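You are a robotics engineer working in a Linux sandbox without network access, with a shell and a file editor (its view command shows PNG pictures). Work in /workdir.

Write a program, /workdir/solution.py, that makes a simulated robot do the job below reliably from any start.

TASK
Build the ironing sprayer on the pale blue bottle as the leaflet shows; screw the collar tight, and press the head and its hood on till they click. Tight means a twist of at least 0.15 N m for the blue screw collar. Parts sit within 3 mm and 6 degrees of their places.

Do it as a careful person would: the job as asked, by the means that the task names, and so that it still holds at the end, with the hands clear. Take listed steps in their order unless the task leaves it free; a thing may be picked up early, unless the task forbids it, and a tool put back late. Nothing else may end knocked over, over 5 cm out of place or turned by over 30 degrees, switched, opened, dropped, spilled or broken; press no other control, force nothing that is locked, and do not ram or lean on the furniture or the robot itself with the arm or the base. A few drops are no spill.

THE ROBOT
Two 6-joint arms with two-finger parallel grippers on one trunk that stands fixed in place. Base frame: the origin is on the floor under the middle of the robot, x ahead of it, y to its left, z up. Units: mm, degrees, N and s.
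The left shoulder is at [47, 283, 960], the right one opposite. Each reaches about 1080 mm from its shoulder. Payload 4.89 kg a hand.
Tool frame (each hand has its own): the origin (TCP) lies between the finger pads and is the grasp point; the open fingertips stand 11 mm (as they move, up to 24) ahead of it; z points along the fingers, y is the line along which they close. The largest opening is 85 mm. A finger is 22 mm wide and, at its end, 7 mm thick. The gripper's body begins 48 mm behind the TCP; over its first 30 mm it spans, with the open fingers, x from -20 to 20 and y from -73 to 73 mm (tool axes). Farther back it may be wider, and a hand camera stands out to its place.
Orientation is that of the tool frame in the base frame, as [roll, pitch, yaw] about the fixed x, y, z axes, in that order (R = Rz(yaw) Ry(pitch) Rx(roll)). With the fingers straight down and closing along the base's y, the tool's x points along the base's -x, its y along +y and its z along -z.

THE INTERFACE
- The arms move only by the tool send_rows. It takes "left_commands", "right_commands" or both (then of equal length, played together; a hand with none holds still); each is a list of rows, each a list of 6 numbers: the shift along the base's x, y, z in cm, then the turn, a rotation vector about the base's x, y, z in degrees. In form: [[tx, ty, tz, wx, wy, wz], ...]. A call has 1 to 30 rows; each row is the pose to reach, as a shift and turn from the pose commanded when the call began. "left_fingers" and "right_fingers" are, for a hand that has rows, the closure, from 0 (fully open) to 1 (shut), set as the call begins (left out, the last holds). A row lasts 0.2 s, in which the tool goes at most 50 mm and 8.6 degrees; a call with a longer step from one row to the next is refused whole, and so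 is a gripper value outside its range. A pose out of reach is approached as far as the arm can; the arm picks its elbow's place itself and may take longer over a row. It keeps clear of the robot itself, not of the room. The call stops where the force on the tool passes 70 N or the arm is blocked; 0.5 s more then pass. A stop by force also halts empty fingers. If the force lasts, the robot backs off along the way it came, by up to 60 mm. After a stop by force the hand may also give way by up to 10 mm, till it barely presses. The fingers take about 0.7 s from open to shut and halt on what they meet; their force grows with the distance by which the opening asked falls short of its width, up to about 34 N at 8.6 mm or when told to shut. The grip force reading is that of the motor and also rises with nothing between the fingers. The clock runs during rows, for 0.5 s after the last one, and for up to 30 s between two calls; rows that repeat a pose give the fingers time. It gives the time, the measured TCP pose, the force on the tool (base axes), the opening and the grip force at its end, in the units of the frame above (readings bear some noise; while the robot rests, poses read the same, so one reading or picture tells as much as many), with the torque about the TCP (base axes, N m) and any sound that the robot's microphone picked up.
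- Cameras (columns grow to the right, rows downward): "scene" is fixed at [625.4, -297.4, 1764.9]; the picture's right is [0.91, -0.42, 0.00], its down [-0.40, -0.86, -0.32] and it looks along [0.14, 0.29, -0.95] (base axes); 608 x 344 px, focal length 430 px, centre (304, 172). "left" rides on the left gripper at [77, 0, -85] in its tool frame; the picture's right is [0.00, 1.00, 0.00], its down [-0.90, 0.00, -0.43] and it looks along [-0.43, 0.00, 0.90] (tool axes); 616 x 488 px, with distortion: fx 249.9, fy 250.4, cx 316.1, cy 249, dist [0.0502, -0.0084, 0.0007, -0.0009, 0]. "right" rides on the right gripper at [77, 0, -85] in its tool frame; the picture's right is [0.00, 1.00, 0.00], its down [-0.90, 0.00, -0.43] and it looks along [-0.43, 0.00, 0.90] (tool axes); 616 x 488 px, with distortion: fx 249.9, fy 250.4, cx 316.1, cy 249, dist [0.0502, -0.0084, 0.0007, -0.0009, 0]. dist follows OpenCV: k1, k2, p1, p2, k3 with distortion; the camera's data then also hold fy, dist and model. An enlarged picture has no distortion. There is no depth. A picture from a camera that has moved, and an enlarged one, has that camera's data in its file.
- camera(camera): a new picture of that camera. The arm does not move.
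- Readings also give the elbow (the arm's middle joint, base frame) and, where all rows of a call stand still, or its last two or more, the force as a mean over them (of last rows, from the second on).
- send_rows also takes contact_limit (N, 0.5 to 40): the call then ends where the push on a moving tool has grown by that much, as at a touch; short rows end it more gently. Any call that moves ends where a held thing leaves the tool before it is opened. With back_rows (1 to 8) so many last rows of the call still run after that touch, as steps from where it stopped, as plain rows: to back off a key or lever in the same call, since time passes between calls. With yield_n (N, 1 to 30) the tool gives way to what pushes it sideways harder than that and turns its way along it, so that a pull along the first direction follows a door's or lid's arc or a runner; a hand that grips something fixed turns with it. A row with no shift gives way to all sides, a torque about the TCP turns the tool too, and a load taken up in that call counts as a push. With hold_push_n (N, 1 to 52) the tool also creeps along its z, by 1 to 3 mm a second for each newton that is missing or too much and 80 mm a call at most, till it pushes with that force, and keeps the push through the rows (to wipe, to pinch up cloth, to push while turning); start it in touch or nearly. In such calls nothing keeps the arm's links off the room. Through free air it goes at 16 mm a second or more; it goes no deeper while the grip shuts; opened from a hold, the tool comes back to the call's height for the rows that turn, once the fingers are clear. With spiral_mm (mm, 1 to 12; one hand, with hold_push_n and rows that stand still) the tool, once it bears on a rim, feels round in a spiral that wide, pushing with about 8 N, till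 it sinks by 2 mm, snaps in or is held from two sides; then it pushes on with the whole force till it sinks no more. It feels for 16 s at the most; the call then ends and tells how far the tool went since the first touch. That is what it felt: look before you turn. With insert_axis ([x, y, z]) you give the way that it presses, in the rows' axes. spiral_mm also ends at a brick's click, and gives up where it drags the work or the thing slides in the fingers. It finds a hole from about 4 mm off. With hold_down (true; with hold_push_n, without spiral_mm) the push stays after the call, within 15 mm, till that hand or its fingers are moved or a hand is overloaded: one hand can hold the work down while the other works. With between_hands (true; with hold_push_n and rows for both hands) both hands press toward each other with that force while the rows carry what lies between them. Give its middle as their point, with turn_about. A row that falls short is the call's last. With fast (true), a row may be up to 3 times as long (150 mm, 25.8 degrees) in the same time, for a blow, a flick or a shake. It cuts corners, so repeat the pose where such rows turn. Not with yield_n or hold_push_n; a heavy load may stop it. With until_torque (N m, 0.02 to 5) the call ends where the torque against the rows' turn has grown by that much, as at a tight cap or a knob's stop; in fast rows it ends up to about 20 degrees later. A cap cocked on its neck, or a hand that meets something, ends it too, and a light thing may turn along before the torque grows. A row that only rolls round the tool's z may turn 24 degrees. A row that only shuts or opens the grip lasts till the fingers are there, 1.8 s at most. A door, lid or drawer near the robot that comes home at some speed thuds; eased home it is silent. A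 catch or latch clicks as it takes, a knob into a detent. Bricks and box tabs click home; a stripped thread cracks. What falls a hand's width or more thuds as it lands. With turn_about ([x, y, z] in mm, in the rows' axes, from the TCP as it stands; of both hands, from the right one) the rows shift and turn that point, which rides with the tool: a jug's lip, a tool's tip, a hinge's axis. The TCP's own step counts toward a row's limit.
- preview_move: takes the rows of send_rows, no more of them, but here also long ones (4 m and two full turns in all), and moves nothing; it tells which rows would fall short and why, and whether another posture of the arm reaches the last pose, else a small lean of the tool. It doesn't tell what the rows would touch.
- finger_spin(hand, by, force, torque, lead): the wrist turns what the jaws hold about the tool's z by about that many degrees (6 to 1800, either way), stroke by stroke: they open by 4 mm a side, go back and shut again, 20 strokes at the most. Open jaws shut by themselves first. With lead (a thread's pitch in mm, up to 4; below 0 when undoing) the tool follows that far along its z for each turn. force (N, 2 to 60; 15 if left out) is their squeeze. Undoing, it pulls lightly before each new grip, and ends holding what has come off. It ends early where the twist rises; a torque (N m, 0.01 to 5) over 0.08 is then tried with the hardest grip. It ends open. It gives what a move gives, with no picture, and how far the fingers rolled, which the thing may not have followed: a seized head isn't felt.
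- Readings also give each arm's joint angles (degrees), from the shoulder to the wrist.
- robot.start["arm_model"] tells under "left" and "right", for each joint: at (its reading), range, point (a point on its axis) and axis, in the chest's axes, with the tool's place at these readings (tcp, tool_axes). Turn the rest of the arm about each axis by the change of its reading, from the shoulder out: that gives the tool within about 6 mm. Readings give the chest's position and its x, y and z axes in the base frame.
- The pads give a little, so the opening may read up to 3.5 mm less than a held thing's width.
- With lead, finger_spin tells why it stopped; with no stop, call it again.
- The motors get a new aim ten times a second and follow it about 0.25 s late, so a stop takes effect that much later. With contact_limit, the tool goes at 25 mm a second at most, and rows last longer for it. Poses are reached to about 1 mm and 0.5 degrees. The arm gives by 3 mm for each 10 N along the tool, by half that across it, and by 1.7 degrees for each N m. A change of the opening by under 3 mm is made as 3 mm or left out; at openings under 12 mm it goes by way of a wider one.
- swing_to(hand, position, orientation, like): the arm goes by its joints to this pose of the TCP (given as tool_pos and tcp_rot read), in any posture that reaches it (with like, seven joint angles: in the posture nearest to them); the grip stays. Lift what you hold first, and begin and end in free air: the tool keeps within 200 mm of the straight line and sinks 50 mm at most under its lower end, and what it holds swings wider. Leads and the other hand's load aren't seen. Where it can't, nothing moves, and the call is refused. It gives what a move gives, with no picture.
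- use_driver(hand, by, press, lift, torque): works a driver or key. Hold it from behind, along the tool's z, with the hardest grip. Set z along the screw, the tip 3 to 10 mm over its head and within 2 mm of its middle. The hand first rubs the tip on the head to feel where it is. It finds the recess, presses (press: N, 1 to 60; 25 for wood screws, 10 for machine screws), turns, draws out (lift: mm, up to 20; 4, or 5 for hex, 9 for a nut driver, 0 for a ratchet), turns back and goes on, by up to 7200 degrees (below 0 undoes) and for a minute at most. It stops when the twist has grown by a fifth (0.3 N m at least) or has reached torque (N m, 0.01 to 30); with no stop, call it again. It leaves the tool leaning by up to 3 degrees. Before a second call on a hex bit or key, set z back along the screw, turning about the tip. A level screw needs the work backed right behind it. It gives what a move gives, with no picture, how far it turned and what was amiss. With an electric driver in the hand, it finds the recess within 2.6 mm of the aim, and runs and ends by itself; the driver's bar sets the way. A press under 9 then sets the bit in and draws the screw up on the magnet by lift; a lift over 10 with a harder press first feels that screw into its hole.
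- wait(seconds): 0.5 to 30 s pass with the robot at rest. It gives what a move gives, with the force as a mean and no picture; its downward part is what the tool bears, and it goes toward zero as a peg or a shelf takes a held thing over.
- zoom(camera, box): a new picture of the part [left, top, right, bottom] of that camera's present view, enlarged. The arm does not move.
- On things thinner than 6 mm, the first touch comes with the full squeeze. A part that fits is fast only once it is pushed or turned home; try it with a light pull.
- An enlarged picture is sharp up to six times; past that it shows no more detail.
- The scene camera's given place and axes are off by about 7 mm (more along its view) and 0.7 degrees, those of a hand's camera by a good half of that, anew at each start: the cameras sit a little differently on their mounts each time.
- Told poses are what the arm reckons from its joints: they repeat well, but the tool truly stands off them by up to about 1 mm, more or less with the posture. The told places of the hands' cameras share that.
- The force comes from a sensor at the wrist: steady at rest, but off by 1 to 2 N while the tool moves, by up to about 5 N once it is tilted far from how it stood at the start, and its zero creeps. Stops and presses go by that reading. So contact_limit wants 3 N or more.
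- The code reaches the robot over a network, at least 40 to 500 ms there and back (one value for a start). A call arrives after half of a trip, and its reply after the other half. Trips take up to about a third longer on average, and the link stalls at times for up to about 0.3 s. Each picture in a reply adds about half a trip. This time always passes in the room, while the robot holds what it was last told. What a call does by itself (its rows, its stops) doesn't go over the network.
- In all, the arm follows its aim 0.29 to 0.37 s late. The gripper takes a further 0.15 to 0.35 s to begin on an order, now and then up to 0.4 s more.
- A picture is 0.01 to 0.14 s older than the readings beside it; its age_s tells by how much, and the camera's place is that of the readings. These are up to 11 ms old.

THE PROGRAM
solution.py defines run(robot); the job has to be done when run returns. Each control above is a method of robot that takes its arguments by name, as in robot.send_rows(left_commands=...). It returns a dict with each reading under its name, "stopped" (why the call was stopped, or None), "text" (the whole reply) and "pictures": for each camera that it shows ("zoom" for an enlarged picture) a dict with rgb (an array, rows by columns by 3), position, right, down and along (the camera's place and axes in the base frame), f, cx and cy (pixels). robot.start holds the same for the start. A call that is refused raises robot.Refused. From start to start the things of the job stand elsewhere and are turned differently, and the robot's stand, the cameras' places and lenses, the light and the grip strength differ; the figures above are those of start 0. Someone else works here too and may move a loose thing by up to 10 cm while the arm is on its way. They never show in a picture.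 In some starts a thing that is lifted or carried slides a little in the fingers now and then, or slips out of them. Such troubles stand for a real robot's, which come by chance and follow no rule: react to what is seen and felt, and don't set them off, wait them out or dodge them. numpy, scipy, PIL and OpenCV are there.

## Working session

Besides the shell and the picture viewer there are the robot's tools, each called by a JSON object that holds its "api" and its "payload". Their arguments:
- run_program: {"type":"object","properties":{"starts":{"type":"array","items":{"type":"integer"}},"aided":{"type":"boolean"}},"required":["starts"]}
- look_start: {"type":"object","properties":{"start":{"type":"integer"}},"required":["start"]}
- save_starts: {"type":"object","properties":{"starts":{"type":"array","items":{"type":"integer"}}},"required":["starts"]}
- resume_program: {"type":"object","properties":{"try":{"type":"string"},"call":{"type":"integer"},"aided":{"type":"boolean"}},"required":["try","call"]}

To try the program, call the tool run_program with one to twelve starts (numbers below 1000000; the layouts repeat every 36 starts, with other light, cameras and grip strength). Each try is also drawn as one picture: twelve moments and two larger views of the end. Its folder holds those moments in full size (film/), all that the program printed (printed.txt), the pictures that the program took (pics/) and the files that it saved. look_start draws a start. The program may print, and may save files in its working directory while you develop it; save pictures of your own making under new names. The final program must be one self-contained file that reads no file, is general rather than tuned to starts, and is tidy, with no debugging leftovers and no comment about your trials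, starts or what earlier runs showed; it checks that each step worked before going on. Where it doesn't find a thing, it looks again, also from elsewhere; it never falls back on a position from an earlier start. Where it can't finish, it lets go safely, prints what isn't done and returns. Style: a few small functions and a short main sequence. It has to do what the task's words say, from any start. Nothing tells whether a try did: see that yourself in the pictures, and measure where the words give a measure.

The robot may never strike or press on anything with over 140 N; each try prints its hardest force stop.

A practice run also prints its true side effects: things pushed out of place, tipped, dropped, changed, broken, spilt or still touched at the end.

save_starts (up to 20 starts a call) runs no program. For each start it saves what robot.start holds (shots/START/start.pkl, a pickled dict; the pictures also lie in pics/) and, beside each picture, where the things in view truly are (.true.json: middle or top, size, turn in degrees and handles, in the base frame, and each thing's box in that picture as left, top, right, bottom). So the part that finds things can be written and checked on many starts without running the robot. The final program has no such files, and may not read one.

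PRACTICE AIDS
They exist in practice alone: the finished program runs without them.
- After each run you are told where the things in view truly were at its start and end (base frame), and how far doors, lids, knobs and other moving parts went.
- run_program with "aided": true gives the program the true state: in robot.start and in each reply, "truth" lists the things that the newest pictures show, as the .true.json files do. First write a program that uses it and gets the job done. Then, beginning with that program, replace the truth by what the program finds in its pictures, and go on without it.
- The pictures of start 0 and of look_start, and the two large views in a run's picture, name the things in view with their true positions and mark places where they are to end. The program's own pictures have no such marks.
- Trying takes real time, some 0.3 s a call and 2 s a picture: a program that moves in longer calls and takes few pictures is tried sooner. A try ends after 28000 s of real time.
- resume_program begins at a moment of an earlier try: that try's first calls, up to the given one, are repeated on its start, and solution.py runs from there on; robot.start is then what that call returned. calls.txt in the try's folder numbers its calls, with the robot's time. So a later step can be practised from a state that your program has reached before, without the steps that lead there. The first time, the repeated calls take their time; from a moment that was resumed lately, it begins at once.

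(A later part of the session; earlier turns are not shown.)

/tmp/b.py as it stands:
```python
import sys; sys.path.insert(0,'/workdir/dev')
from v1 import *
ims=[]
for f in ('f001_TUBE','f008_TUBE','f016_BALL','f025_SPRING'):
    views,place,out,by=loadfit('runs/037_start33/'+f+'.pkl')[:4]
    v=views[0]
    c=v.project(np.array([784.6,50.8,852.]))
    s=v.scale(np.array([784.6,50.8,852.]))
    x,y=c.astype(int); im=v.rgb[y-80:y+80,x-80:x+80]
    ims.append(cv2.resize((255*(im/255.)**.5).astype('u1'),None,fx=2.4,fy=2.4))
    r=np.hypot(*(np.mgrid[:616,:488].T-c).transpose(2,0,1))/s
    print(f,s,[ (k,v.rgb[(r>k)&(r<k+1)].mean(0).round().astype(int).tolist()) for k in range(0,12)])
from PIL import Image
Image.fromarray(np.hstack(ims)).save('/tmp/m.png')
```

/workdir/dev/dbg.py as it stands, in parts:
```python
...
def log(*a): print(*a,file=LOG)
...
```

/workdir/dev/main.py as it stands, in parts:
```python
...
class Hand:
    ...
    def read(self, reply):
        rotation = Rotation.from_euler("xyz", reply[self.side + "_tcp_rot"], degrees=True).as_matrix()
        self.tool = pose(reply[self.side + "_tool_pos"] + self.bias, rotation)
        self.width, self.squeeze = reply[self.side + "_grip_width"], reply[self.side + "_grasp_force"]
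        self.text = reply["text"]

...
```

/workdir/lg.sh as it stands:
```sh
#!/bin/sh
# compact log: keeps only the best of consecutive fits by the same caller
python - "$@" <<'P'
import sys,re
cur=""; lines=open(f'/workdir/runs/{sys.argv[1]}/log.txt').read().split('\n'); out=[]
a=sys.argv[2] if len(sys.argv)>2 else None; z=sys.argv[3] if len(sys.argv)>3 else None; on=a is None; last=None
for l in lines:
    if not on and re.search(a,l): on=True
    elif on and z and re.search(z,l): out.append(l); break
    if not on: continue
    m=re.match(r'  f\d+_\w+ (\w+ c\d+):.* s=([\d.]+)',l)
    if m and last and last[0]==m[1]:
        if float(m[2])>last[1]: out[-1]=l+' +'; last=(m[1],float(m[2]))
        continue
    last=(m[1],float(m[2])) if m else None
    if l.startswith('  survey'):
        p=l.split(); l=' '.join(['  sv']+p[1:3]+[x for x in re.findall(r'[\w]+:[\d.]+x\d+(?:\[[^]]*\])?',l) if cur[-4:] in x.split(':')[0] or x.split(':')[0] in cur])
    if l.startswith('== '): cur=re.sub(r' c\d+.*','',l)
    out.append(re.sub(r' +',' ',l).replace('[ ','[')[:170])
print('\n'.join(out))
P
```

```bash
cd /workdir; ./lg.sh 060_start202 'DROP seal' 'FAILED' | head -70; echo; ./lg.sh 060_start203 'DROP dip' 'FAILED' | head -50
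```

```text
@@ DROP seal row 2/9 at [-119.88 109.81 83.96]
 [56 send_rows t=121.1] heard: thud
 T black neck seal [693.0, 153.0, 766.0] 59.0 180 [762.0, 771.0]
!! lower_in c60: dropped on purpose
@@ trouble dropped on purpose
== stand_back c60 181s
== lower_in seal c67 192s
 sv 4 left seal:0.84x3[-92, 4]
 inspect seal n=3 [693.01 151.77 771.36] up=[-0.01 0. -1. ] yaw=-0 s=1.00
 T black neck seal [693.0, 153.0, 766.0] 59.0 180 [762.0, 771.0]
== reposition seal c75 214s
 take seal left [] w=22.0 yaw=-24 lean=35 room=8
 f003_SEAL take c78: [692.78 151.56 771.07] d=[-0.23 -0.21 -0.29] up=[0.6 -0.03] yaw=-24.0 s=0.91
 [88 send_rows t=185.8] stopped in row 4 (left hand): the held thing left the tool; the commanded pose is now the measured one
!! reposition c88: stopped in row 4 (left hand): the held thing left the tool; the commanded pose is now the measured one
!! lower_in c88: stopped in row 4 (left hand): the held thing left the tool; the commanded pose is now the measured one
@@ trouble stopped in row 4 (left hand): the held thing left the tool; the commanded pose is now the 
== stand_back c88 238s
== lower_in seal c94 244s
 sv 5 left seal:0.81x4[-90, 4]
 inspect seal n=3 [694.47 152.28 771.07] up=[-0.01 0. -1. ] yaw=-0 s=1.00
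 T black neck seal [694.0, 153.0, 766.0] 68.0 180 [762.0, 771.0]
== reposition seal c102 261s
 take seal left [] w=22.0 yaw=-24 lean=35 room=8
 f005_SEAL take c105: [694.53 151.85 771.01] d=[0.06 -0.42 -0.06] up=[0.68 -0.02] yaw=-24.0 s=0.96
!! reposition c115: the part is not in the fingers as it should be
!! lower_in c115: the part is not in the fingers as it should be
@@ trouble the part is not in the fingers as it should be
== stand_back c115 279s
== lower_in seal c121 284s
 sv 6 left seal:0.82x3[-88, 4]
 inspect seal n=3 [696.95 152.15 771.54] up=[-0.01 0. -1. ] yaw=-0 s=1.00
 T black neck seal [697.0, 153.0, 766.0] 69.0 180 [762.0, 771.0]
== reposition seal c129 301s
 take seal left [] w=22.0 yaw=-24 lean=35 room=8
 f007_SEAL take c132: [696.75 151.68 771.09] d=[-0.2 -0.47 -0.45] up=[0.4 0.13] yaw=-24.0 s=0.96
 [140 send_rows t=292.3] stopped in row 3 (left hand): the held thing left the tool; the commanded pose is now the measured one
!! reposition c140: stopped in row 3 (left hand): the held thing left the tool; the commanded pose is now the measured one
!! lower_in c140: stopped in row 3 (left hand): the held thing left the tool; the commanded pose is now the measured one
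@@ trouble stopped in row 3 (left hand): the held thing left the tool; the commanded pose is now the 
== stand_back c140 322s
@@ FAILED put on the seal c146

@@ DROP dip tube row 4/13 at [-118.82 241.14 126.29]
 T long dip tube [725.0, 306.0, 787.0] -86.0 53 [757.0, 817.0]
!! lower_in c120: dropped on purpose
@@ trouble dropped on purpose
== stand_back c120 274s
== lower_in dip tube c127 281s
 sv 6 left
 sv 7 right
 sv 8 left
 sv 9 right
 sv 10 left tube:0.74x1[-100, 177]
 inspect dip tube n=1 [729.87 268.91 764.79] up=[-1. -0. 0.05] yaw=-259 s=0.00
 T long dip tube [725.0, 306.0, 787.0] -86.0 53 [757.0, 817.0]
 sv 13 right
 sv 14 left
 sv 15 right
 sv 16 left
 sv 17 right
== find_on_bottle dip tube c162 357s
 BORE dip tube [12.33 18.04 18.74] [20.82 18.81 14.94] g-r=0.21 g=-0.02
 f011_BARREL seen_in_barrel c166: [834.76 99.64 840.92] d=[-0.28 -0.08 0. ] up=[0. 0.] yaw=0.3 s=0.91
 NOT seated
 T long dip tube [725.0, 306.0, 787.0] -86.0 53 [757.0, 817.0]
!! find_on_bottle c166: the dip tube was not found
!! lower_in c166: the dip tube was not found
@@ trouble the dip tube was not found
== stand_back c166 363s
== lower_in dip tube c173 373s
 sv 18 left
 sv 19 right
 sv 20 left
 sv 21 right
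 sv 22 left tube:0.75x1[-100, 178]
 inspect dip tube n=1 [719.78 268.17 764.79] up=[-1. -0. 0.03] yaw=-269 s=0.00
 T long dip tube [725.0, 306.0, 787.0] -86.0 53 [757.0, 817.0]
 sv 25 right
 sv 26 left
 sv 27 right
 sv 28 left
 sv 29 right
== find_on_bottle dip tube c208 453s
 BORE dip tube [9.72 15.42 15.87] [17.42 15.64 12. ] g-r=0.22 g=-0.01
 f013_BARREL seen_in_barrel c212: [834.54 99.32 840.92] d=[-0.49 -0.4 0. ] up=[0. 0.] yaw=0.3 s=0.89
 NOT seated
 T long dip tube [725.0, 306.0, 787.0] -86.0 53 [757.0, 817.0]
!! find_on_bottle c212: the dip tube was not found
!! lower_in c212: the dip tube was not found
@@ trouble the dip tube was not found
== stand_back c212 461s
== lower_in dip tube c219 473s
```

```bash
cd /workdir; ./lg.sh 060_start198 'OK slide on the nozzle' | grep -v 'HEAD\| T \(white\|pale\|red\|blue trig\)' | head -50; grep -E '^(7[6-9]|8[0-8]) ' runs/060_start202/trace.txt | cut -c1-170
```

```text
@@ OK slide on the nozzle after 1 c841
== press_hood hood c841 1891s
 heading 47.0
 sv 24 right hood:0.94x2[-130, -189]
 inspect hood n=2 [754.99 -90.03 761.33] up=[0. 0. 1.] yaw=5 s=1.00
 T blue head hood [755.0, -90.0, 773.0] -175.0 0 [762.0, 785.0]
== reposition hood c851 1911s
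 take hood right [] w=25.0 yaw=5 lean=0 room=8
 f137_HOOD take c854: [755.21 -90.17 761.33] d=[0.22 -0.14 0. ] up=[0. 0.] yaw=5.3 s=0.86
 set down [-149.5 -194.13 0. ] up=[0. 0. 1.]
 sv 25 right hood:0.95x8[-149, -193]
 inspect hood n=8 [735.03 -94.05 761.39] up=[0. 0. 1.] yaw=60 s=1.00
 T blue head hood [735.0, -94.0, 773.0] -120.0 0 [762.0, 785.0]
 heading 47.0
== handle_head c877 2013s
 T blue head hood [735.0, -94.0, 773.0] -120.0 0 [762.0, 785.0]
 take hood right [0] w=25.0 yaw=-120 lean=45 room=5
  f144_HOOD take c900: [741.07 -92.25 761.39] d=[6.17 1.74 0.  ] up=[0. 0.] yaw=68.6 s=0.23 +
!! press_hood c900: the hood is not where it was seen
@@ trouble the hood is not where it was seen
== stand_back c900 2075s
== press_hood hood c907 2085s
 heading 47.0
 sv 26 right hood:0.94x8[-147, -274]
 inspect hood n=8 [738.28 -172.58 761.61] up=[0. 0. 1.] yaw=60 s=1.00
 T blue head hood [738.0, -172.0, 773.0] -119.0 0 [762.0, 785.0]
== reposition hood c915 2119s
 take hood right [] w=41.0 yaw=-30 lean=0 room=8
 f147_HOOD take c919: [738.12 -172.44 761.61] d=[-0.16 0.14 0. ] up=[0. 0.] yaw=60.5 s=0.94
 [929 send_rows t=1830.9] heard: thud | stopped in row 18 (right hand): the held thing left the tool; the commanded pose is now the measured one
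!! set_down c929: stopped in row 18 (right hand): the held thing left the tool; the commanded pose is now the measured one
!! reposition c929: stopped in row 18 (right hand): the held thing left the tool; the commanded pose is now the measured one
!! press_hood c929: stopped in row 18 (right hand): the held thing left the tool; the commanded pose is now the measured one
@@ trouble stopped in row 18 (right hand): the held thing left the tool; the commanded pose is now th
== stand_back c929 2150s
 [930 send_rows t=1832.0] heard: thud, thud
!! stand_back c930: something fell
@@ trouble something fell
== stand_back c930 2150s
== press_hood hood c936 2156s
 heading 47.0
 sv 27 right
 sv 28 left
 sv 29 right
 sv 30 left
 sv 31 right
 sv 32 left
 sv 33 right
 sv 34 left
 sv 35 right
76 open_to<take left n=2 [627.7, 124.4, 913.1] [-179.9, 12.2, -153.1] F=[-0.9, -0.1, 0.6] T=[0.03, -0.13, -0.01] w=44.0 g=0.1
77 move<travel left n=17 [679.7, 158.1, 832.5] [179.9, 35.3, 155.9] F=[0.6, 0.1, 0.8] T=[0.06, 0.17, -0.04] w=44.0 g=0.2
79 open_to<take left n=2 [679.8, 158.1, 832.7] [179.9, 35.3, 155.9] F=[0.7, 0.1, 0.7] T=[0.06, 0.18, -0.04] w=30.7 g=0.0
80 move<settle left n=2 [680.0, 158.0, 820.3] [179.9, 35.3, 155.9] F=[0.5, -0.3, 1.3] T=[0.11, 0.21, -0.01] w=30.7 g=0.0
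81 settle<take left n=2 [679.5, 157.1, 819.3] [179.9, 35.8, 155.9] F=[0.4, 0.5, 0.9] T=[0.02, 0.16, -0.06] w=30.7 g=0.2
82 settle<take left n=2 [680.6, 157.7, 820.3] [179.3, 35.8, 155.6] F=[0.5, -0.2, 1.0] T=[0.08, 0.17, 0.01] w=30.7 g=0.0
83 move<glide left n=12 [680.5, 156.9, 789.7] [179.3, 35.8, 155.6] F=[0.8, -0.3, 1.1] T=[0.11, 0.22, -0.02] w=30.7 g=0.0
84 move<settle left n=2 [680.5, 156.9, 789.8] [179.3, 35.8, 155.6] F=[0.8, -0.2, 1.2] T=[0.1, 0.22, -0.03] w=30.7 g=0.0
85 settle<take left n=2 [679.8, 158.1, 790.0] [-180.0, 35.3, 156.0] F=[0.3, -0.2, 1.2] T=[0.11, 0.17, 0.0] w=30.7 g=0.1
86 settle<take left n=2 [680.0, 157.2, 789.7] [-180.0, 35.3, 156.0] F=[0.0, 0.0, 1.1] T=[0.08, 0.12, -0.01] w=30.7 g=0.1
87 open_to<take left n=2 [679.8, 157.4, 790.2] [-179.9, 35.8, 156.0] F=[0.2, -0.4, 2.7] T=[0.12, 0.16, 0.02] w=20.7 g=4.4
88 move<take left n=5 [679.3, 157.2, 832.4] [180.0, 35.8, 156.0] F=[0.3, -0.1, 0.9] T=[0.08, 0.16, -0.03] w=18.5 g=0.1
```

```bash
cd /workdir; for r in 196 199 200; do echo "--- $r"; ./lg.sh 060_start$r | grep -B7 -m1 'held thing left' | cut -c1-150; done; grep -h -A1 'take seal' runs/0[456]*/log.txt | grep 'take seal' | grep -v '\[0\]' | sort | uniq -c
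```

```text
--- 196
 heading 89.0
 sv 24 right trigger:0.85x7[57, -122]
 inspect trigger n=5 [941.1 -122.68 768.58] up=[-0.99 0. -0.16] yaw=-77 s=1.00
 T blue trigger [937.0, -104.0, 767.0] -77.0 99 [753.0, 781.0]
== reposition trigger c561 1343s
 take trigger right [] w=55.0s yaw=-144 lean=8 room=8
 f067_TRIGGER take c565: [941.35 -122.36 768.58] d=[0.25 0.32 -0.01] up=[13.04 -54.94] yaw=105.4 s=0.88
 [575 send_rows t=1263.5] stopped in row 4 (right hand): the held thing left the tool; the commanded pose is now the measured one
--- 199
 heading 89.0
 sv 16 right trigger:0.87x4[-38, -120]
 inspect trigger n=4 [744.48 -19.72 767.38] up=[-0.99 0.01 -0.17] yaw=-116 s=1.00
 T blue trigger [753.0, -1.0, 767.0] -116.0 99 [753.0, 781.0]
== reposition trigger c551 1240s
 take trigger right [] w=39.0s yaw=-71 lean=1 room=8
 f067_TRIGGER take c555: [744.73 -19.29 767.65] d=[0.24 0.43 0.27] up=[-25.12 -50.72] yaw=61.3 s=0.81
 [565 send_rows t=1126.7] stopped in row 4 (right hand): the held thing left the tool; the commanded pose is now the measured one
--- 200
 sv 16 right head:0.81x4[-92, -263]
 inspect head n=4 [743.14 -112.24 771.8 ] up=[-0. 1. 0.] yaw=64 s=1.00
 T white spray head [757.0, -102.0, 771.0] -91.0 90 [762.0, 780.0]
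 T blue head hood [797.0, -179.0, 773.0] -138.0 0 [762.0, 785.0]
== reposition head c483 985s
 take head right [] w=62.0 yaw=179 lean=20 room=8
 f056_HEAD take c487: [743.86 -112.14 772.01] d=[0.72 0.1 0.21] up=[57.28 -1.19] yaw=88.8 s=1.00
 [499 send_rows t=956.7] heard: thud | stopped in row 5 (right hand): the held thing left the tool; the commanded pose is now the measured one
      2   take seal left [1] w=27.8 yaw=-144 lean=45 room=5
      1   take seal left [1] w=27.8 yaw=-37 lean=1 room=2
      1   take seal left [1] w=27.8 yaw=-96 lean=45 room=8
      1   take seal left [2] w=27.8 yaw=156 lean=22 room=8
      1   take seal left [2] w=27.8 yaw=30 lean=22 room=8
      1   take seal left [] w=20.0s yaw=75 lean=0 room=3
      1   take seal left [] w=21.0 yaw=-132 lean=56 room=8
      1   take seal left [] w=21.0 yaw=144 lean=56 room=8
      3   take seal left [] w=22.0 yaw=-24 lean=35 room=8Exception ignored on flushing sys.stdout:
BrokenPipeError: [Errno 32] Broken pipe
```

```bash
cd /workdir; python - <<'P'
import glob,re,collections
C=collections.defaultdict(lambda:collections.Counter())
for f in sorted(glob.glob('runs/0[4-6]*/log.txt')):
    if int(f[5:8])<46: continue
    L=open(f).read().split('\n')
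    for i,l in enumerate(L):
        m=re.match(r'  take ([a-z ]+) (left|right) \[(\d*)\] w=([\d.]+)(s?) yaw=\S+ lean=(\d+)',l)
        if not m: continue
        res='ok'
        for x in L[i+1:i+60]:
            if x.startswith(('  set down','@@ DROP','== ')) or 'measure_held' in x: break
            if x.startswith('!!'):
                res='moved' if 'not where' in x else 'met' if 'met some' in x else 'slip' ; break
        if res!='moved': C[m[1],'work' if m[3] else ('askew' if m[5] else f'w{float(m[4]):.0f}')][res]+=1
for k in sorted(C): print(k,dict(C[k]))
P
```

```text
('ball', 'work') {'ok': 63, 'slip': 3}
('barrel', 'w53') {'ok': 1}
('barrel', 'work') {'ok': 65, 'slip': 4}
('bush', 'w13') {'ok': 5}
('bush', 'work') {'ok': 58, 'slip': 3}
('collar', 'askew') {'ok': 8}
('collar', 'w21') {'ok': 4}
('collar', 'w36') {'ok': 8}
('collar', 'work') {'ok': 58, 'slip': 1}
('dip tube', 'w13') {'ok': 3}
('dip tube', 'w6') {'ok': 1}
('dip tube', 'work') {'ok': 60}
('head', 'w17') {'ok': 2}
('head', 'w18') {'ok': 1}
('head', 'w36') {'ok': 1}
('head', 'w61') {'ok': 2}
('head', 'w62') {'ok': 4, 'slip': 1}
('head', 'work') {'ok': 60}
('hood', 'askew') {'ok': 1}
('hood', 'w23') {'ok': 1}
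('hood', 'w25') {'ok': 24}
('hood', 'w41') {'ok': 57, 'slip': 2}
('hood', 'work') {'ok': 50}
('nozzle', 'w15') {'ok': 6}
('nozzle', 'w16') {'ok': 1}
('nozzle', 'w18') {'ok': 3}
('nozzle', 'work') {'ok': 57}
('piston', 'work') {'ok': 53}
('seal', 'askew') {'ok': 1}
('seal', 'w21') {'ok': 2}
('seal', 'w22') {'slip': 3}
('seal', 'work') {'ok': 61, 'slip': 1}
('spring', 'w12') {'ok': 11}
('spring', 'w24') {'ok': 56}
('spring', 'work') {'met': 1, 'ok': 55}
('trigger', 'askew') {'ok': 2, 'slip': 2}
('trigger', 'w13') {'ok': 5, 'slip': 3}
('trigger', 'w15') {'ok': 10, 'slip': 1}
('trigger', 'w53') {'ok': 1}
('trigger', 'w55') {'ok': 4}
('trigger', 'w9') {'ok': 1}
('trigger', 'work') {'slip': 4, 'ok': 66}
```

```bash
cd /workdir; wc -l dev/a.py dev/b.py; cat dev/a.py
```

```text
  378 dev/a.py
 1208 dev/b.py
 1586 total
"""Build the ironing sprayer. Lengths are in mm, angles in degrees, poses are 4 x 4 matrices."""
from collections import Counter, namedtuple
from functools import lru_cache
from itertools import cycle, product

import cv2
import numpy as np
from scipy.ndimage import map_coordinates, maximum_filter1d
from scipy.optimize import least_squares
from scipy.spatial import ConvexHull
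from scipy.spatial.transform import Rotation


class Trouble(Exception):
    """A step did not come out as it should."""


class InPlace(Exception):
    """A part that was looked for is in its place already."""


# ---------------------------------------------------------------- poses

def pose(position=(0, 0, 0), rotation=None):
    result = np.eye(4)
    result[:3, 3] = position
    if rotation is not None:
        result[:3, :3] = rotation
    return result


def turn(vector):
    return Rotation.from_rotvec(vector, degrees=True).as_matrix()


def turn_vector(rotation):
    return Rotation.from_matrix(rotation).as_rotvec(degrees=True)


def spin(yaw):
    return turn([0, 0, yaw])


def tipped(pitch, roll=0.0):
    return pose(rotation=turn([roll, pitch, 0]))


def attitude(yaw, lean=0.0):
    """Fingers down; a positive lean swings the camera up over the fingertips."""
    return spin(yaw) @ turn([0, lean, 0]) @ np.diag([-1.0, 1.0, -1.0])


def apply(frame, points):
    return np.asarray(points, float) @ frame[:3, :3].T + frame[:3, 3]


def shifted(frame, shift):
    return pose(frame[:3, 3] + shift, frame[:3, :3])


def raised(frame, height):
    return shifted(frame, [0, 0, height])


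def nudged(frame, change):
    """The frame shifted by change[:3] and turned about its origin by change[3:]."""
    return pose(frame[:3, 3] + change[:3], turn(change[3:]) @ frame[:3, :3])


def wrap(angle):
    return (angle + 180) % 360 - 180


def heading(vector):
    return np.degrees(np.arctan2(vector[1], vector[0]))


def tilt(frame):
    return np.degrees(np.arccos(np.clip(frame[2, 2], -1, 1)))


inv = np.linalg.inv
norm = np.linalg.norm


# ---------------------------------------------------------------- shapes

def line(start, end, spacing=0.8):
    start, end = np.array(start, float), np.array(end, float)
    count = int(np.clip(norm(end - start) / spacing, 2, 40))
    points = start + np.outer((np.arange(count) + 0.5) / count, end - start)
    return np.c_[points, np.tile((end - start) / norm(end - start), (count, 1))]


def ring(radius, height):
    a = np.linspace(0, 2 * np.pi, int(30 + 4 * radius), endpoint=False)
    return np.c_[radius * np.cos(a), radius * np.sin(a), height + 0 * a, -np.sin(a), np.cos(a), 0 * a]


class Lathe:
    """A round body: rows of (height, inner radius, outer radius), and its edges worth fitting."""

    def __init__(self, rows, rings, walls=()):
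        self.rows, self.walls = np.array(rows, float), walls
        self.rings = [ring(*each) for each in rings]

    def edges(self, eye):
        sides = []
        for radius, low, high in self.walls:
            if norm(eye[:2]) > max(3 * radius, 0.3 * abs(eye[2])):
                for sign in (1, -1):
                    x, y, _ = spin(heading(eye) + sign * np.degrees(np.arccos(radius / norm(eye[:2]))))[:, 0] * radius
                    sides.append(line([x, y, low], [x, y, high]))
        return np.vstack(self.rings + sides)

    def holds(self, points):
        radius, z = norm(points[..., :2], axis=-1), points[..., 2]
        heights, inner, outer = self.rows.T
        return ((z > heights[0]) & (z < heights[-1] - 0.1)
                & (radius > np.interp(z, heights, inner) + 0.1) & (radius < np.interp(z, heights, outer) - 0.1))


class Ball:
    def __init__(self, radius):
        self.radius = radius

    def edges(self, eye):
        facing = Rotation.align_vectors([eye - [0, 0, self.radius]], [[0, 0, 1]])[0].as_matrix()
        outline = ring(self.radius, 0)
        return np.c_[outline[:, :3] @ facing.T + [0, 0, self.radius], outline[:, 3:] @ facing.T]

    def holds(self, points):
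        return norm(points - [0, 0, self.radius], axis=-1) < self.radius - 0.2


class Hull:
    """A convex body along x: rows of (x, bottom, top, half width), grown all round by its edges' radius."""

    def __init__(self, rows, radius=0.0):
        corners = np.array([[x, y, z] for x, low, high, half in rows for y in (half, -half) for z in (low, high)])
        rounding = np.array([turn([0, up, 0])[:, 0] @ spin(yaw)
                             for up in range(-90, 91, 30) for yaw in range(0, 360, 30)])
        hull = ConvexHull((corners[:, None] + radius * rounding).reshape(-1, 3) if radius else corners)
        self.faces, self.low, self.high = np.unique(hull.equations.round(6), axis=0), hull.min_bound, hull.max_bound
        ridges = [(hull.points[np.delete(hull.simplices[face], k)], hull.equations[[face, beside]])
                  for face, others in enumerate(hull.neighbors) for k, beside in enumerate(others) if face < beside]
        self.ridges = [(line(*ends), faces) for ends, faces in ridges if norm(ends[0] - ends[1]) > 2.5]

    def edges(self, eye):
        return np.vstack([points for points, faces in self.ridges if np.prod(faces @ [*eye, 1]) < 0])

    def holds(self, points):
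        inside = ((points > self.low) & (points < self.high)).all(axis=-1)
        near = points[inside]
        inside[inside] = np.all([near @ face[:3] + face[3] < -0.1 for face in self.faces], axis=0)
        return inside


class Marks:
    """Lines on a body's flat face, which looks along z."""

    def __init__(self, *lines):
        self.lines = np.vstack(lines)

    def edges(self, eye):
        return self.lines if eye[2] > 0.2 * norm(eye) else self.lines[:0]

    def holds(self, points):
        return np.zeros(points.shape[:-1], bool)


class Group:
    """Shapes fixed to each other, each with its pose in the group."""

    def __init__(self, *members):
        self.members = [member if isinstance(member, tuple) else (member, pose()) for member in members]

    def edges(self, eye):
        found = [(shape.edges(apply(inv(place), eye)), place) for shape, place in self.members]
        return np.vstack([np.c_[apply(place, e[:, :3]), e[:, 3:] @ place[:3, :3].T] for e, place in found])

    def holds(self, points):
        return np.any([shape.holds(apply(inv(place), points)) for shape, place in self.members], axis=0)


def block(x0, x1, half, z0, z1, radius=0.0):
    return Hull([(x, z0 + radius, z1 - radius, half - radius) for x in (x0 + radius, x1 - radius)], radius)


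def slot(mouth, end, half, z):
    """The three sides of an opening in a flat face."""
    corners = [(mouth, half, z), (end, half, z), (end, -half, z), (mouth, -half, z)]
    return Marks(*[line(*ends) for ends in zip(corners, corners[1:])])


NECK = Lathe([(-22, 11.5, 13.85), (0, 11.5, 13.85)], [(11.5, 0), (13.85, 0)])
SEAL = Lathe([(0, 9.3, 11.2), (6, 9.3, 11.2), (6.1, 9.3, 13.9), (8, 9.3, 13.9), (8.5, 9.8, 13.9), (9, 10.3, 13.4)],
             [(13.9, 8.5), (13.9, 6.3), (10.3, 9), (11.2, 0), (9.3, 0)], [(11.2, 0, 6)])
BARREL = Lathe([(0, 3.4, 8.5), (3, 7, 9), (49, 7, 9), (49.1, 7, 13.9), (50.8, 7, 13.9), (51.5, 7.7, 13.9),
                (52, 8.2, 13.4)],
               [(13.9, 51.5), (13.9, 49.4), (8.2, 52), (7, 50.8), (8.5, 0)], [(9, 4, 48)])
TUBE = Lathe([(0, -1, 2.9), (72.4, -1, 2.9), (73.2, -1, 6.55), (78, 3, 6.55), (79.4, 4, 6.55), (80, 4.5, 6)],
             [(6.55, 79.4), (6.55, 73.3), (4.5, 80), (3.05, 78)], [(2.9, 3, 72), (6.55, 73.5, 79)])
BALL = Ball(4.3)
GLEAM = Marks(ring(3.3, 7.1))  # Seen from above, the ball mirrors the mat outside this ring and the ceiling inside it.
SPRING = Lathe([(0, 5.3, 6.3), (24, 5.3, 6.3)], [(6.3, 23.3), (5.3, 0.7), (6.3, 0.5)], [(6.3, 0, 24)])
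PISTON = Lathe([(0, -1, 5.5), (2, -1, 6.7), (9, -1, 6.7), (9.1, -1, 3.6), (43, -1, 3.6), (46, -1, 2.3)],
               [(6.7, 8.8), (6.7, 2), (2.3, 46), (3.6, 43)], [(3.6, 9, 43), (6.7, 2, 9)])
BUSH = Lathe([(0, 3.9, 6.6), (5, 3.9, 6.6), (5.1, 3.9, 13.9), (7.5, 3.9, 13.9), (8, 4.1, 13.4)],
             [(13.9, 7.5), (13.9, 5.2), (4, 7.9), (6.6, 0.3), (3.9, 0)], [(6.6, 1, 5)])
COLLAR = Lathe([(0, 15.8, 17.9), (1.5, 14.3, 17.9), (18.5, 14.3, 17.9), (18.6, 4.9, 17.5), (21, 4.9, 17.5),
                (21.5, 4.9, 17)],
               [(17.5, 21), (4.9, 21.5), (17.8, 0), (14.3, 1.5), (14.3, 18.5)], [(17.9, 0, 18)])
NOSE = Hull([(16, 14.5, 21.5, 3.5), (39.7, 14.5, 21.5, 3.5), (41.8, 15.5, 20.5, 2.5)])
HEAD = Group(block(-20, 16, 9, 9, 27, 2), NOSE, Lathe([(0, -1, 9), (9, -1, 9)], [(9, 0.4)], [(9, 0.5, 8.5)]))
BLADE = [(8, -4.8, 5, 7), (17.5, -3.4, 3.6, 7), (28.5, -1, 4.6, 6.8), (38.5, 3.2, 8.2, 6.6), (46.3, 9.7, 13.4, 6.4)]
TRIGGER = Group(block(-5, 5, 8, -8, 8), *[(Hull(rows), tipped(90)) for rows in zip(BLADE, BLADE[1:])])
SOCKET = Marks(*[line(spin(yaw) @ [half, -half, 0], spin(yaw) @ [half, half, 0], 0.5)
                 for yaw in range(0, 360, 90) for half in (3.7, 4.85)])
SEAMS = [(Marks(line([16.6, -7.5, 8], [16.6, 7.5, 8], 0.5)), tipped(0, roll)) for roll in range(0, 360, 90)]
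NOZZLE = Group(block(0, 18.8, 8, -8, 8), (SOCKET, tipped(-90)), (Marks(ring(3.6, 19.3)), tipped(90)), *SEAMS)
HOOD = Group(Hull([(-19.5, 6.6, 15.4, 10.5), (-16.1, 2, 19.8, 10.5), (0.6, 2, 21.6, 10.5), (17.6, 2, 19.7, 10.5)], 2),
             (slot(-18, 16, 9.35, 0), tipped(180)), (slot(-1, -18.3, 9.35, 19.6), tipped(90)))


# ---------------------------------------------------------------- seeing

CAMERA = pose([76.7, 0, -84.8], np.array([[0, 1, 0], [-0.9039, 0, -0.4278], [-0.4278, 0, 0.9039]]).T)


def fingertip(width):
    """How far the fingertips stand ahead of the TCP at this opening."""
    return np.sqrt(57.5 ** 2 - (width / 2 - 5.5) ** 2) - 33


def finger_shape(width):
    """The fingers and their links, as far as they hide things from a camera (tool frame)."""
    tip = fingertip(width)
    boxes = [(11.3, -0.3, 7.5, tip - 38, tip + 0.3), (8, 7, 14, tip - 38, tip - 3), (20, -3, 30, tip - 90, tip - 33),
             (20, -width / 2 - 1, 0, -90, -48)]
    return Group(*[(block(-x, x, (far - near) / 2, low, high), pose([0, side * (width + near + far) / 2, 0]))
                   for x, near, far, low, high in boxes for side in (1, -1)])


class View:
    """An enlarged (so undistorted) picture with the pose of its camera."""

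    def __init__(self, picture, tool, camera, screens):
        self.rgb, self.tool, self.camera, self.screens = picture["rgb"], tool, camera, screens
        self.focal, self.centre = picture["f"], np.array([picture["cx"], picture["cy"]]) - 0.5
        self.image = cv2.GaussianBlur(np.log(self.rgb + np.float32(20)), (0, 0), 1.3)
        self.slope = np.stack(np.gradient(self.image, axis=(1, 0)), axis=-1)
        self.grain = max(float(np.median(norm(self.slope[::4, ::4, :, 0], axis=-1))), 0.002)

    @property
    def eye(self):
        return self.camera[:3, 3]

    def project(self, points):
        seen = apply(inv(self.camera), points)
        return self.centre + self.focal * seen[..., :2] / seen[..., 2:]

    def point(self, pixel, height):
        """Where the ray through a pixel meets the level plane at this height."""
        pixel = (np.asarray(pixel, float) - self.centre) / self.focal
        ray = np.concatenate([pixel, np.ones_like(pixel[..., :1])], axis=-1) @ self.camera[:3, :3].T
        return self.eye + ray * (height - self.eye[2]) / ray[..., 2:]

    def scale(self, point):
        return self.focal / apply(inv(self.camera), point)[2]

    def outline(self, shape, place, screens=()):
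        """The shape's unhidden edge points (its own frame), their pixels and their normals in the picture."""
        edges = shape.edges(apply(inv(place), self.eye))
        points = apply(place, edges[:, :3])
        toward = (self.eye - points) / norm(self.eye - points, axis=1, keepdims=True)
        rays = points[:, None] + toward[:, None] * np.geomspace(0.5, 90, 45)[:, None]
        keep = np.ones(len(points), bool)
        for body, where in [(shape, place), *self.screens, *screens]:
            keep &= ~body.holds(apply(inv(where), rays)).any(axis=1)
        pixels = self.project(points)
        along = self.project(points + 0.01 * edges[:, 3:] @ place[:3, :3].T) - pixels
        keep &= norm(along, axis=1) > 0.002 * self.scale(place[:3, 3])
        normals = along[:, ::-1] * [1, -1] / (norm(along, axis=1, keepdims=True) + 1e-12)
        return edges[keep, :3], pixels[keep], normals[keep]

    def support(self, pixels, normals, shifts):
        """For each shift of an outline: how much of it then lies on edges of the picture."""
        codes, back = np.unique(np.rint(shifts / 2) @ [1, 1j], return_inverse=True)
        every = len(pixels) // 150 + 1
        spots = np.rint(pixels[::every] + 2 * np.c_[codes.real, codes.imag][:, None]).astype(int)
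        spots = np.clip(spots, 0, np.array(self.rgb.shape[1::-1]) - 1)
        across = norm(np.einsum("spck,pk->spc", self.slope[spots[..., 1], spots[..., 0]], normals[::every]), axis=-1)
        return every * (across / (across + 8 * self.grain)).sum(axis=1)[back]

    def nearest_edges(self, pixels, normals, span):
        """For each outline point: the offset of the clearest edge near it, and how far that stands out of the grain."""
        steps = np.arange(-np.ceil(span) - 1, np.ceil(span) + 1.1, 0.5)
        spots = pixels[:, None] + steps[:, None] * normals[:, None]
        colours = np.stack([map_coordinates(self.image[..., c], [spots[..., 1], spots[..., 0]], order=1, mode="nearest")
                            for c in range(3)], axis=-1)
        slope, steps = norm(colours[:, 2:] - colours[:, :-2], axis=-1), steps[1:-1]
        before, peak, after = slope[:, :-2], slope[:, 1:-1], slope[:, 2:]
        merit = (peak >= before) * (peak >= after) * peak * np.exp(-0.5 * (steps[1:-1] / span) ** 2)
        at = np.arange(len(pixels)), merit.argmax(axis=1)
        fine = 0.25 * (before - after)[at] / ((before - 2 * peak + after)[at] - 1e-9)
        return steps[1:-1][at[1]] + np.clip(fine, -0.5, 0.5), peak[at] / self.grain * (merit[at] > 0)

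    def evidence(self, shape, place, screens):
        """The length of clear edges that a pose accounts for, less the length of its outline that lies on none."""
        _, pixels, normals = self.outline(shape, place, screens)
        _, contrast = self.nearest_edges(pixels, normals, 0.45 * self.scale(place[:3, 3]))
        return np.sum(contrast / (contrast + 12) - 0.45)


def matches(shape, place, view, span, screens=()):
    """Edge points of the shape with the picture's edges that they belong to; span is in mm."""
    points, pixels, normals = view.outline(shape, place, screens)
    offsets, contrast = view.nearest_edges(pixels, normals, max(2.0, span * view.scale(place[:3, 3])))
    return points, pixels + offsets[:, None] * normals, normals, np.clip((contrast - 2) / 4, 0, 1)


def misfit(place, view, match):
    points, found, normals, trust = match
    return ((view.project(apply(place, points)) - found) * normals).sum(axis=1) * trust


def best_shift(shape, views, place, ranges, screens):
    """The shift, within the columns of `ranges` either way, that lays the shape best on the pictures' edges."""
    step = 2.5 / max(view.scale(place[:3, 3]) for view in views)
    counts = np.minimum(norm(ranges, axis=0) // step, 40)
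    grid = np.stack(np.meshgrid(*[np.arange(-n, n + 1) / max(n, 1) for n in counts]), axis=-1).reshape(-1, 3)
    shifts, support = grid @ ranges.T, np.zeros(len(grid))
    for view in views:
        points, pixels, normals = view.outline(shape, place, screens)
        if len(points):
            middle = apply(place, points.mean(axis=0))
            support += view.support(pixels, normals, view.project(middle + shifts) - view.project(middle))
    return shifts[np.argmax((support + 1) * (1 - 0.05 * norm(grid, axis=1) ** 2))]


def fit(shape, views, place, give, reach=0.0, screens=(), axes=np.eye(3)):
    """Fit a shape to one or two pictures; give is the doubt along and about the axes. Returns the pose and a score
    from 0 to 1. Two cameras never quite agree across their lines of sight; there the first one is believed."""
    basis = np.kron(np.eye(2), axes) * give
    if reach:
        place = shifted(place, best_shift(shape, views, place, basis[:3, :3] * reach / max(give[:3]), screens))
    basis = basis[:, np.flatnonzero(give)]
    skew = np.cross(views[0].eye - place[:3, 3], views[-1].eye - place[:3, 3])
    skew /= norm(skew) + 1
    values = np.zeros(basis.shape[1] + 1)

    def places(v):
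        return [nudged(shifted(place, k * v[-1] * skew), basis @ v[:-1]) for k in range(len(views))]

    for span in (0.9, 0.5, 0.3, 0.2):
        found = [matches(shape, each, view, span, screens) for each, view in zip(places(values), views)]

        def residuals(v):
            errors = np.concatenate([misfit(*each) for each in zip(places(v), views, found)])
            return np.r_[errors / (1 + (errors / (5 * span)) ** 2) ** 0.4, 3 * v]

        values = least_squares(residuals, values, method="lm", max_nfev=60).x
    good = [match[3] * (abs(misfit(each, view, match)) < max(1.2, 0.25 * view.scale(place[:3, 3])))
            for each, view, match in zip(places(values), views, found)]
    return places(values)[0], float(sum(map(np.sum, good)) / max(sum(map(len, good)), 20))


def best_fit(fits, enough):
    """The best of some (pose, score) pairs; none are drawn after one that is good enough."""
    tried = []
    for each in fits:
        tried.append(each)
        if each[1] > enough:
            break
    return max(tried, key=lambda each: each[1], default=(None, 0))
```

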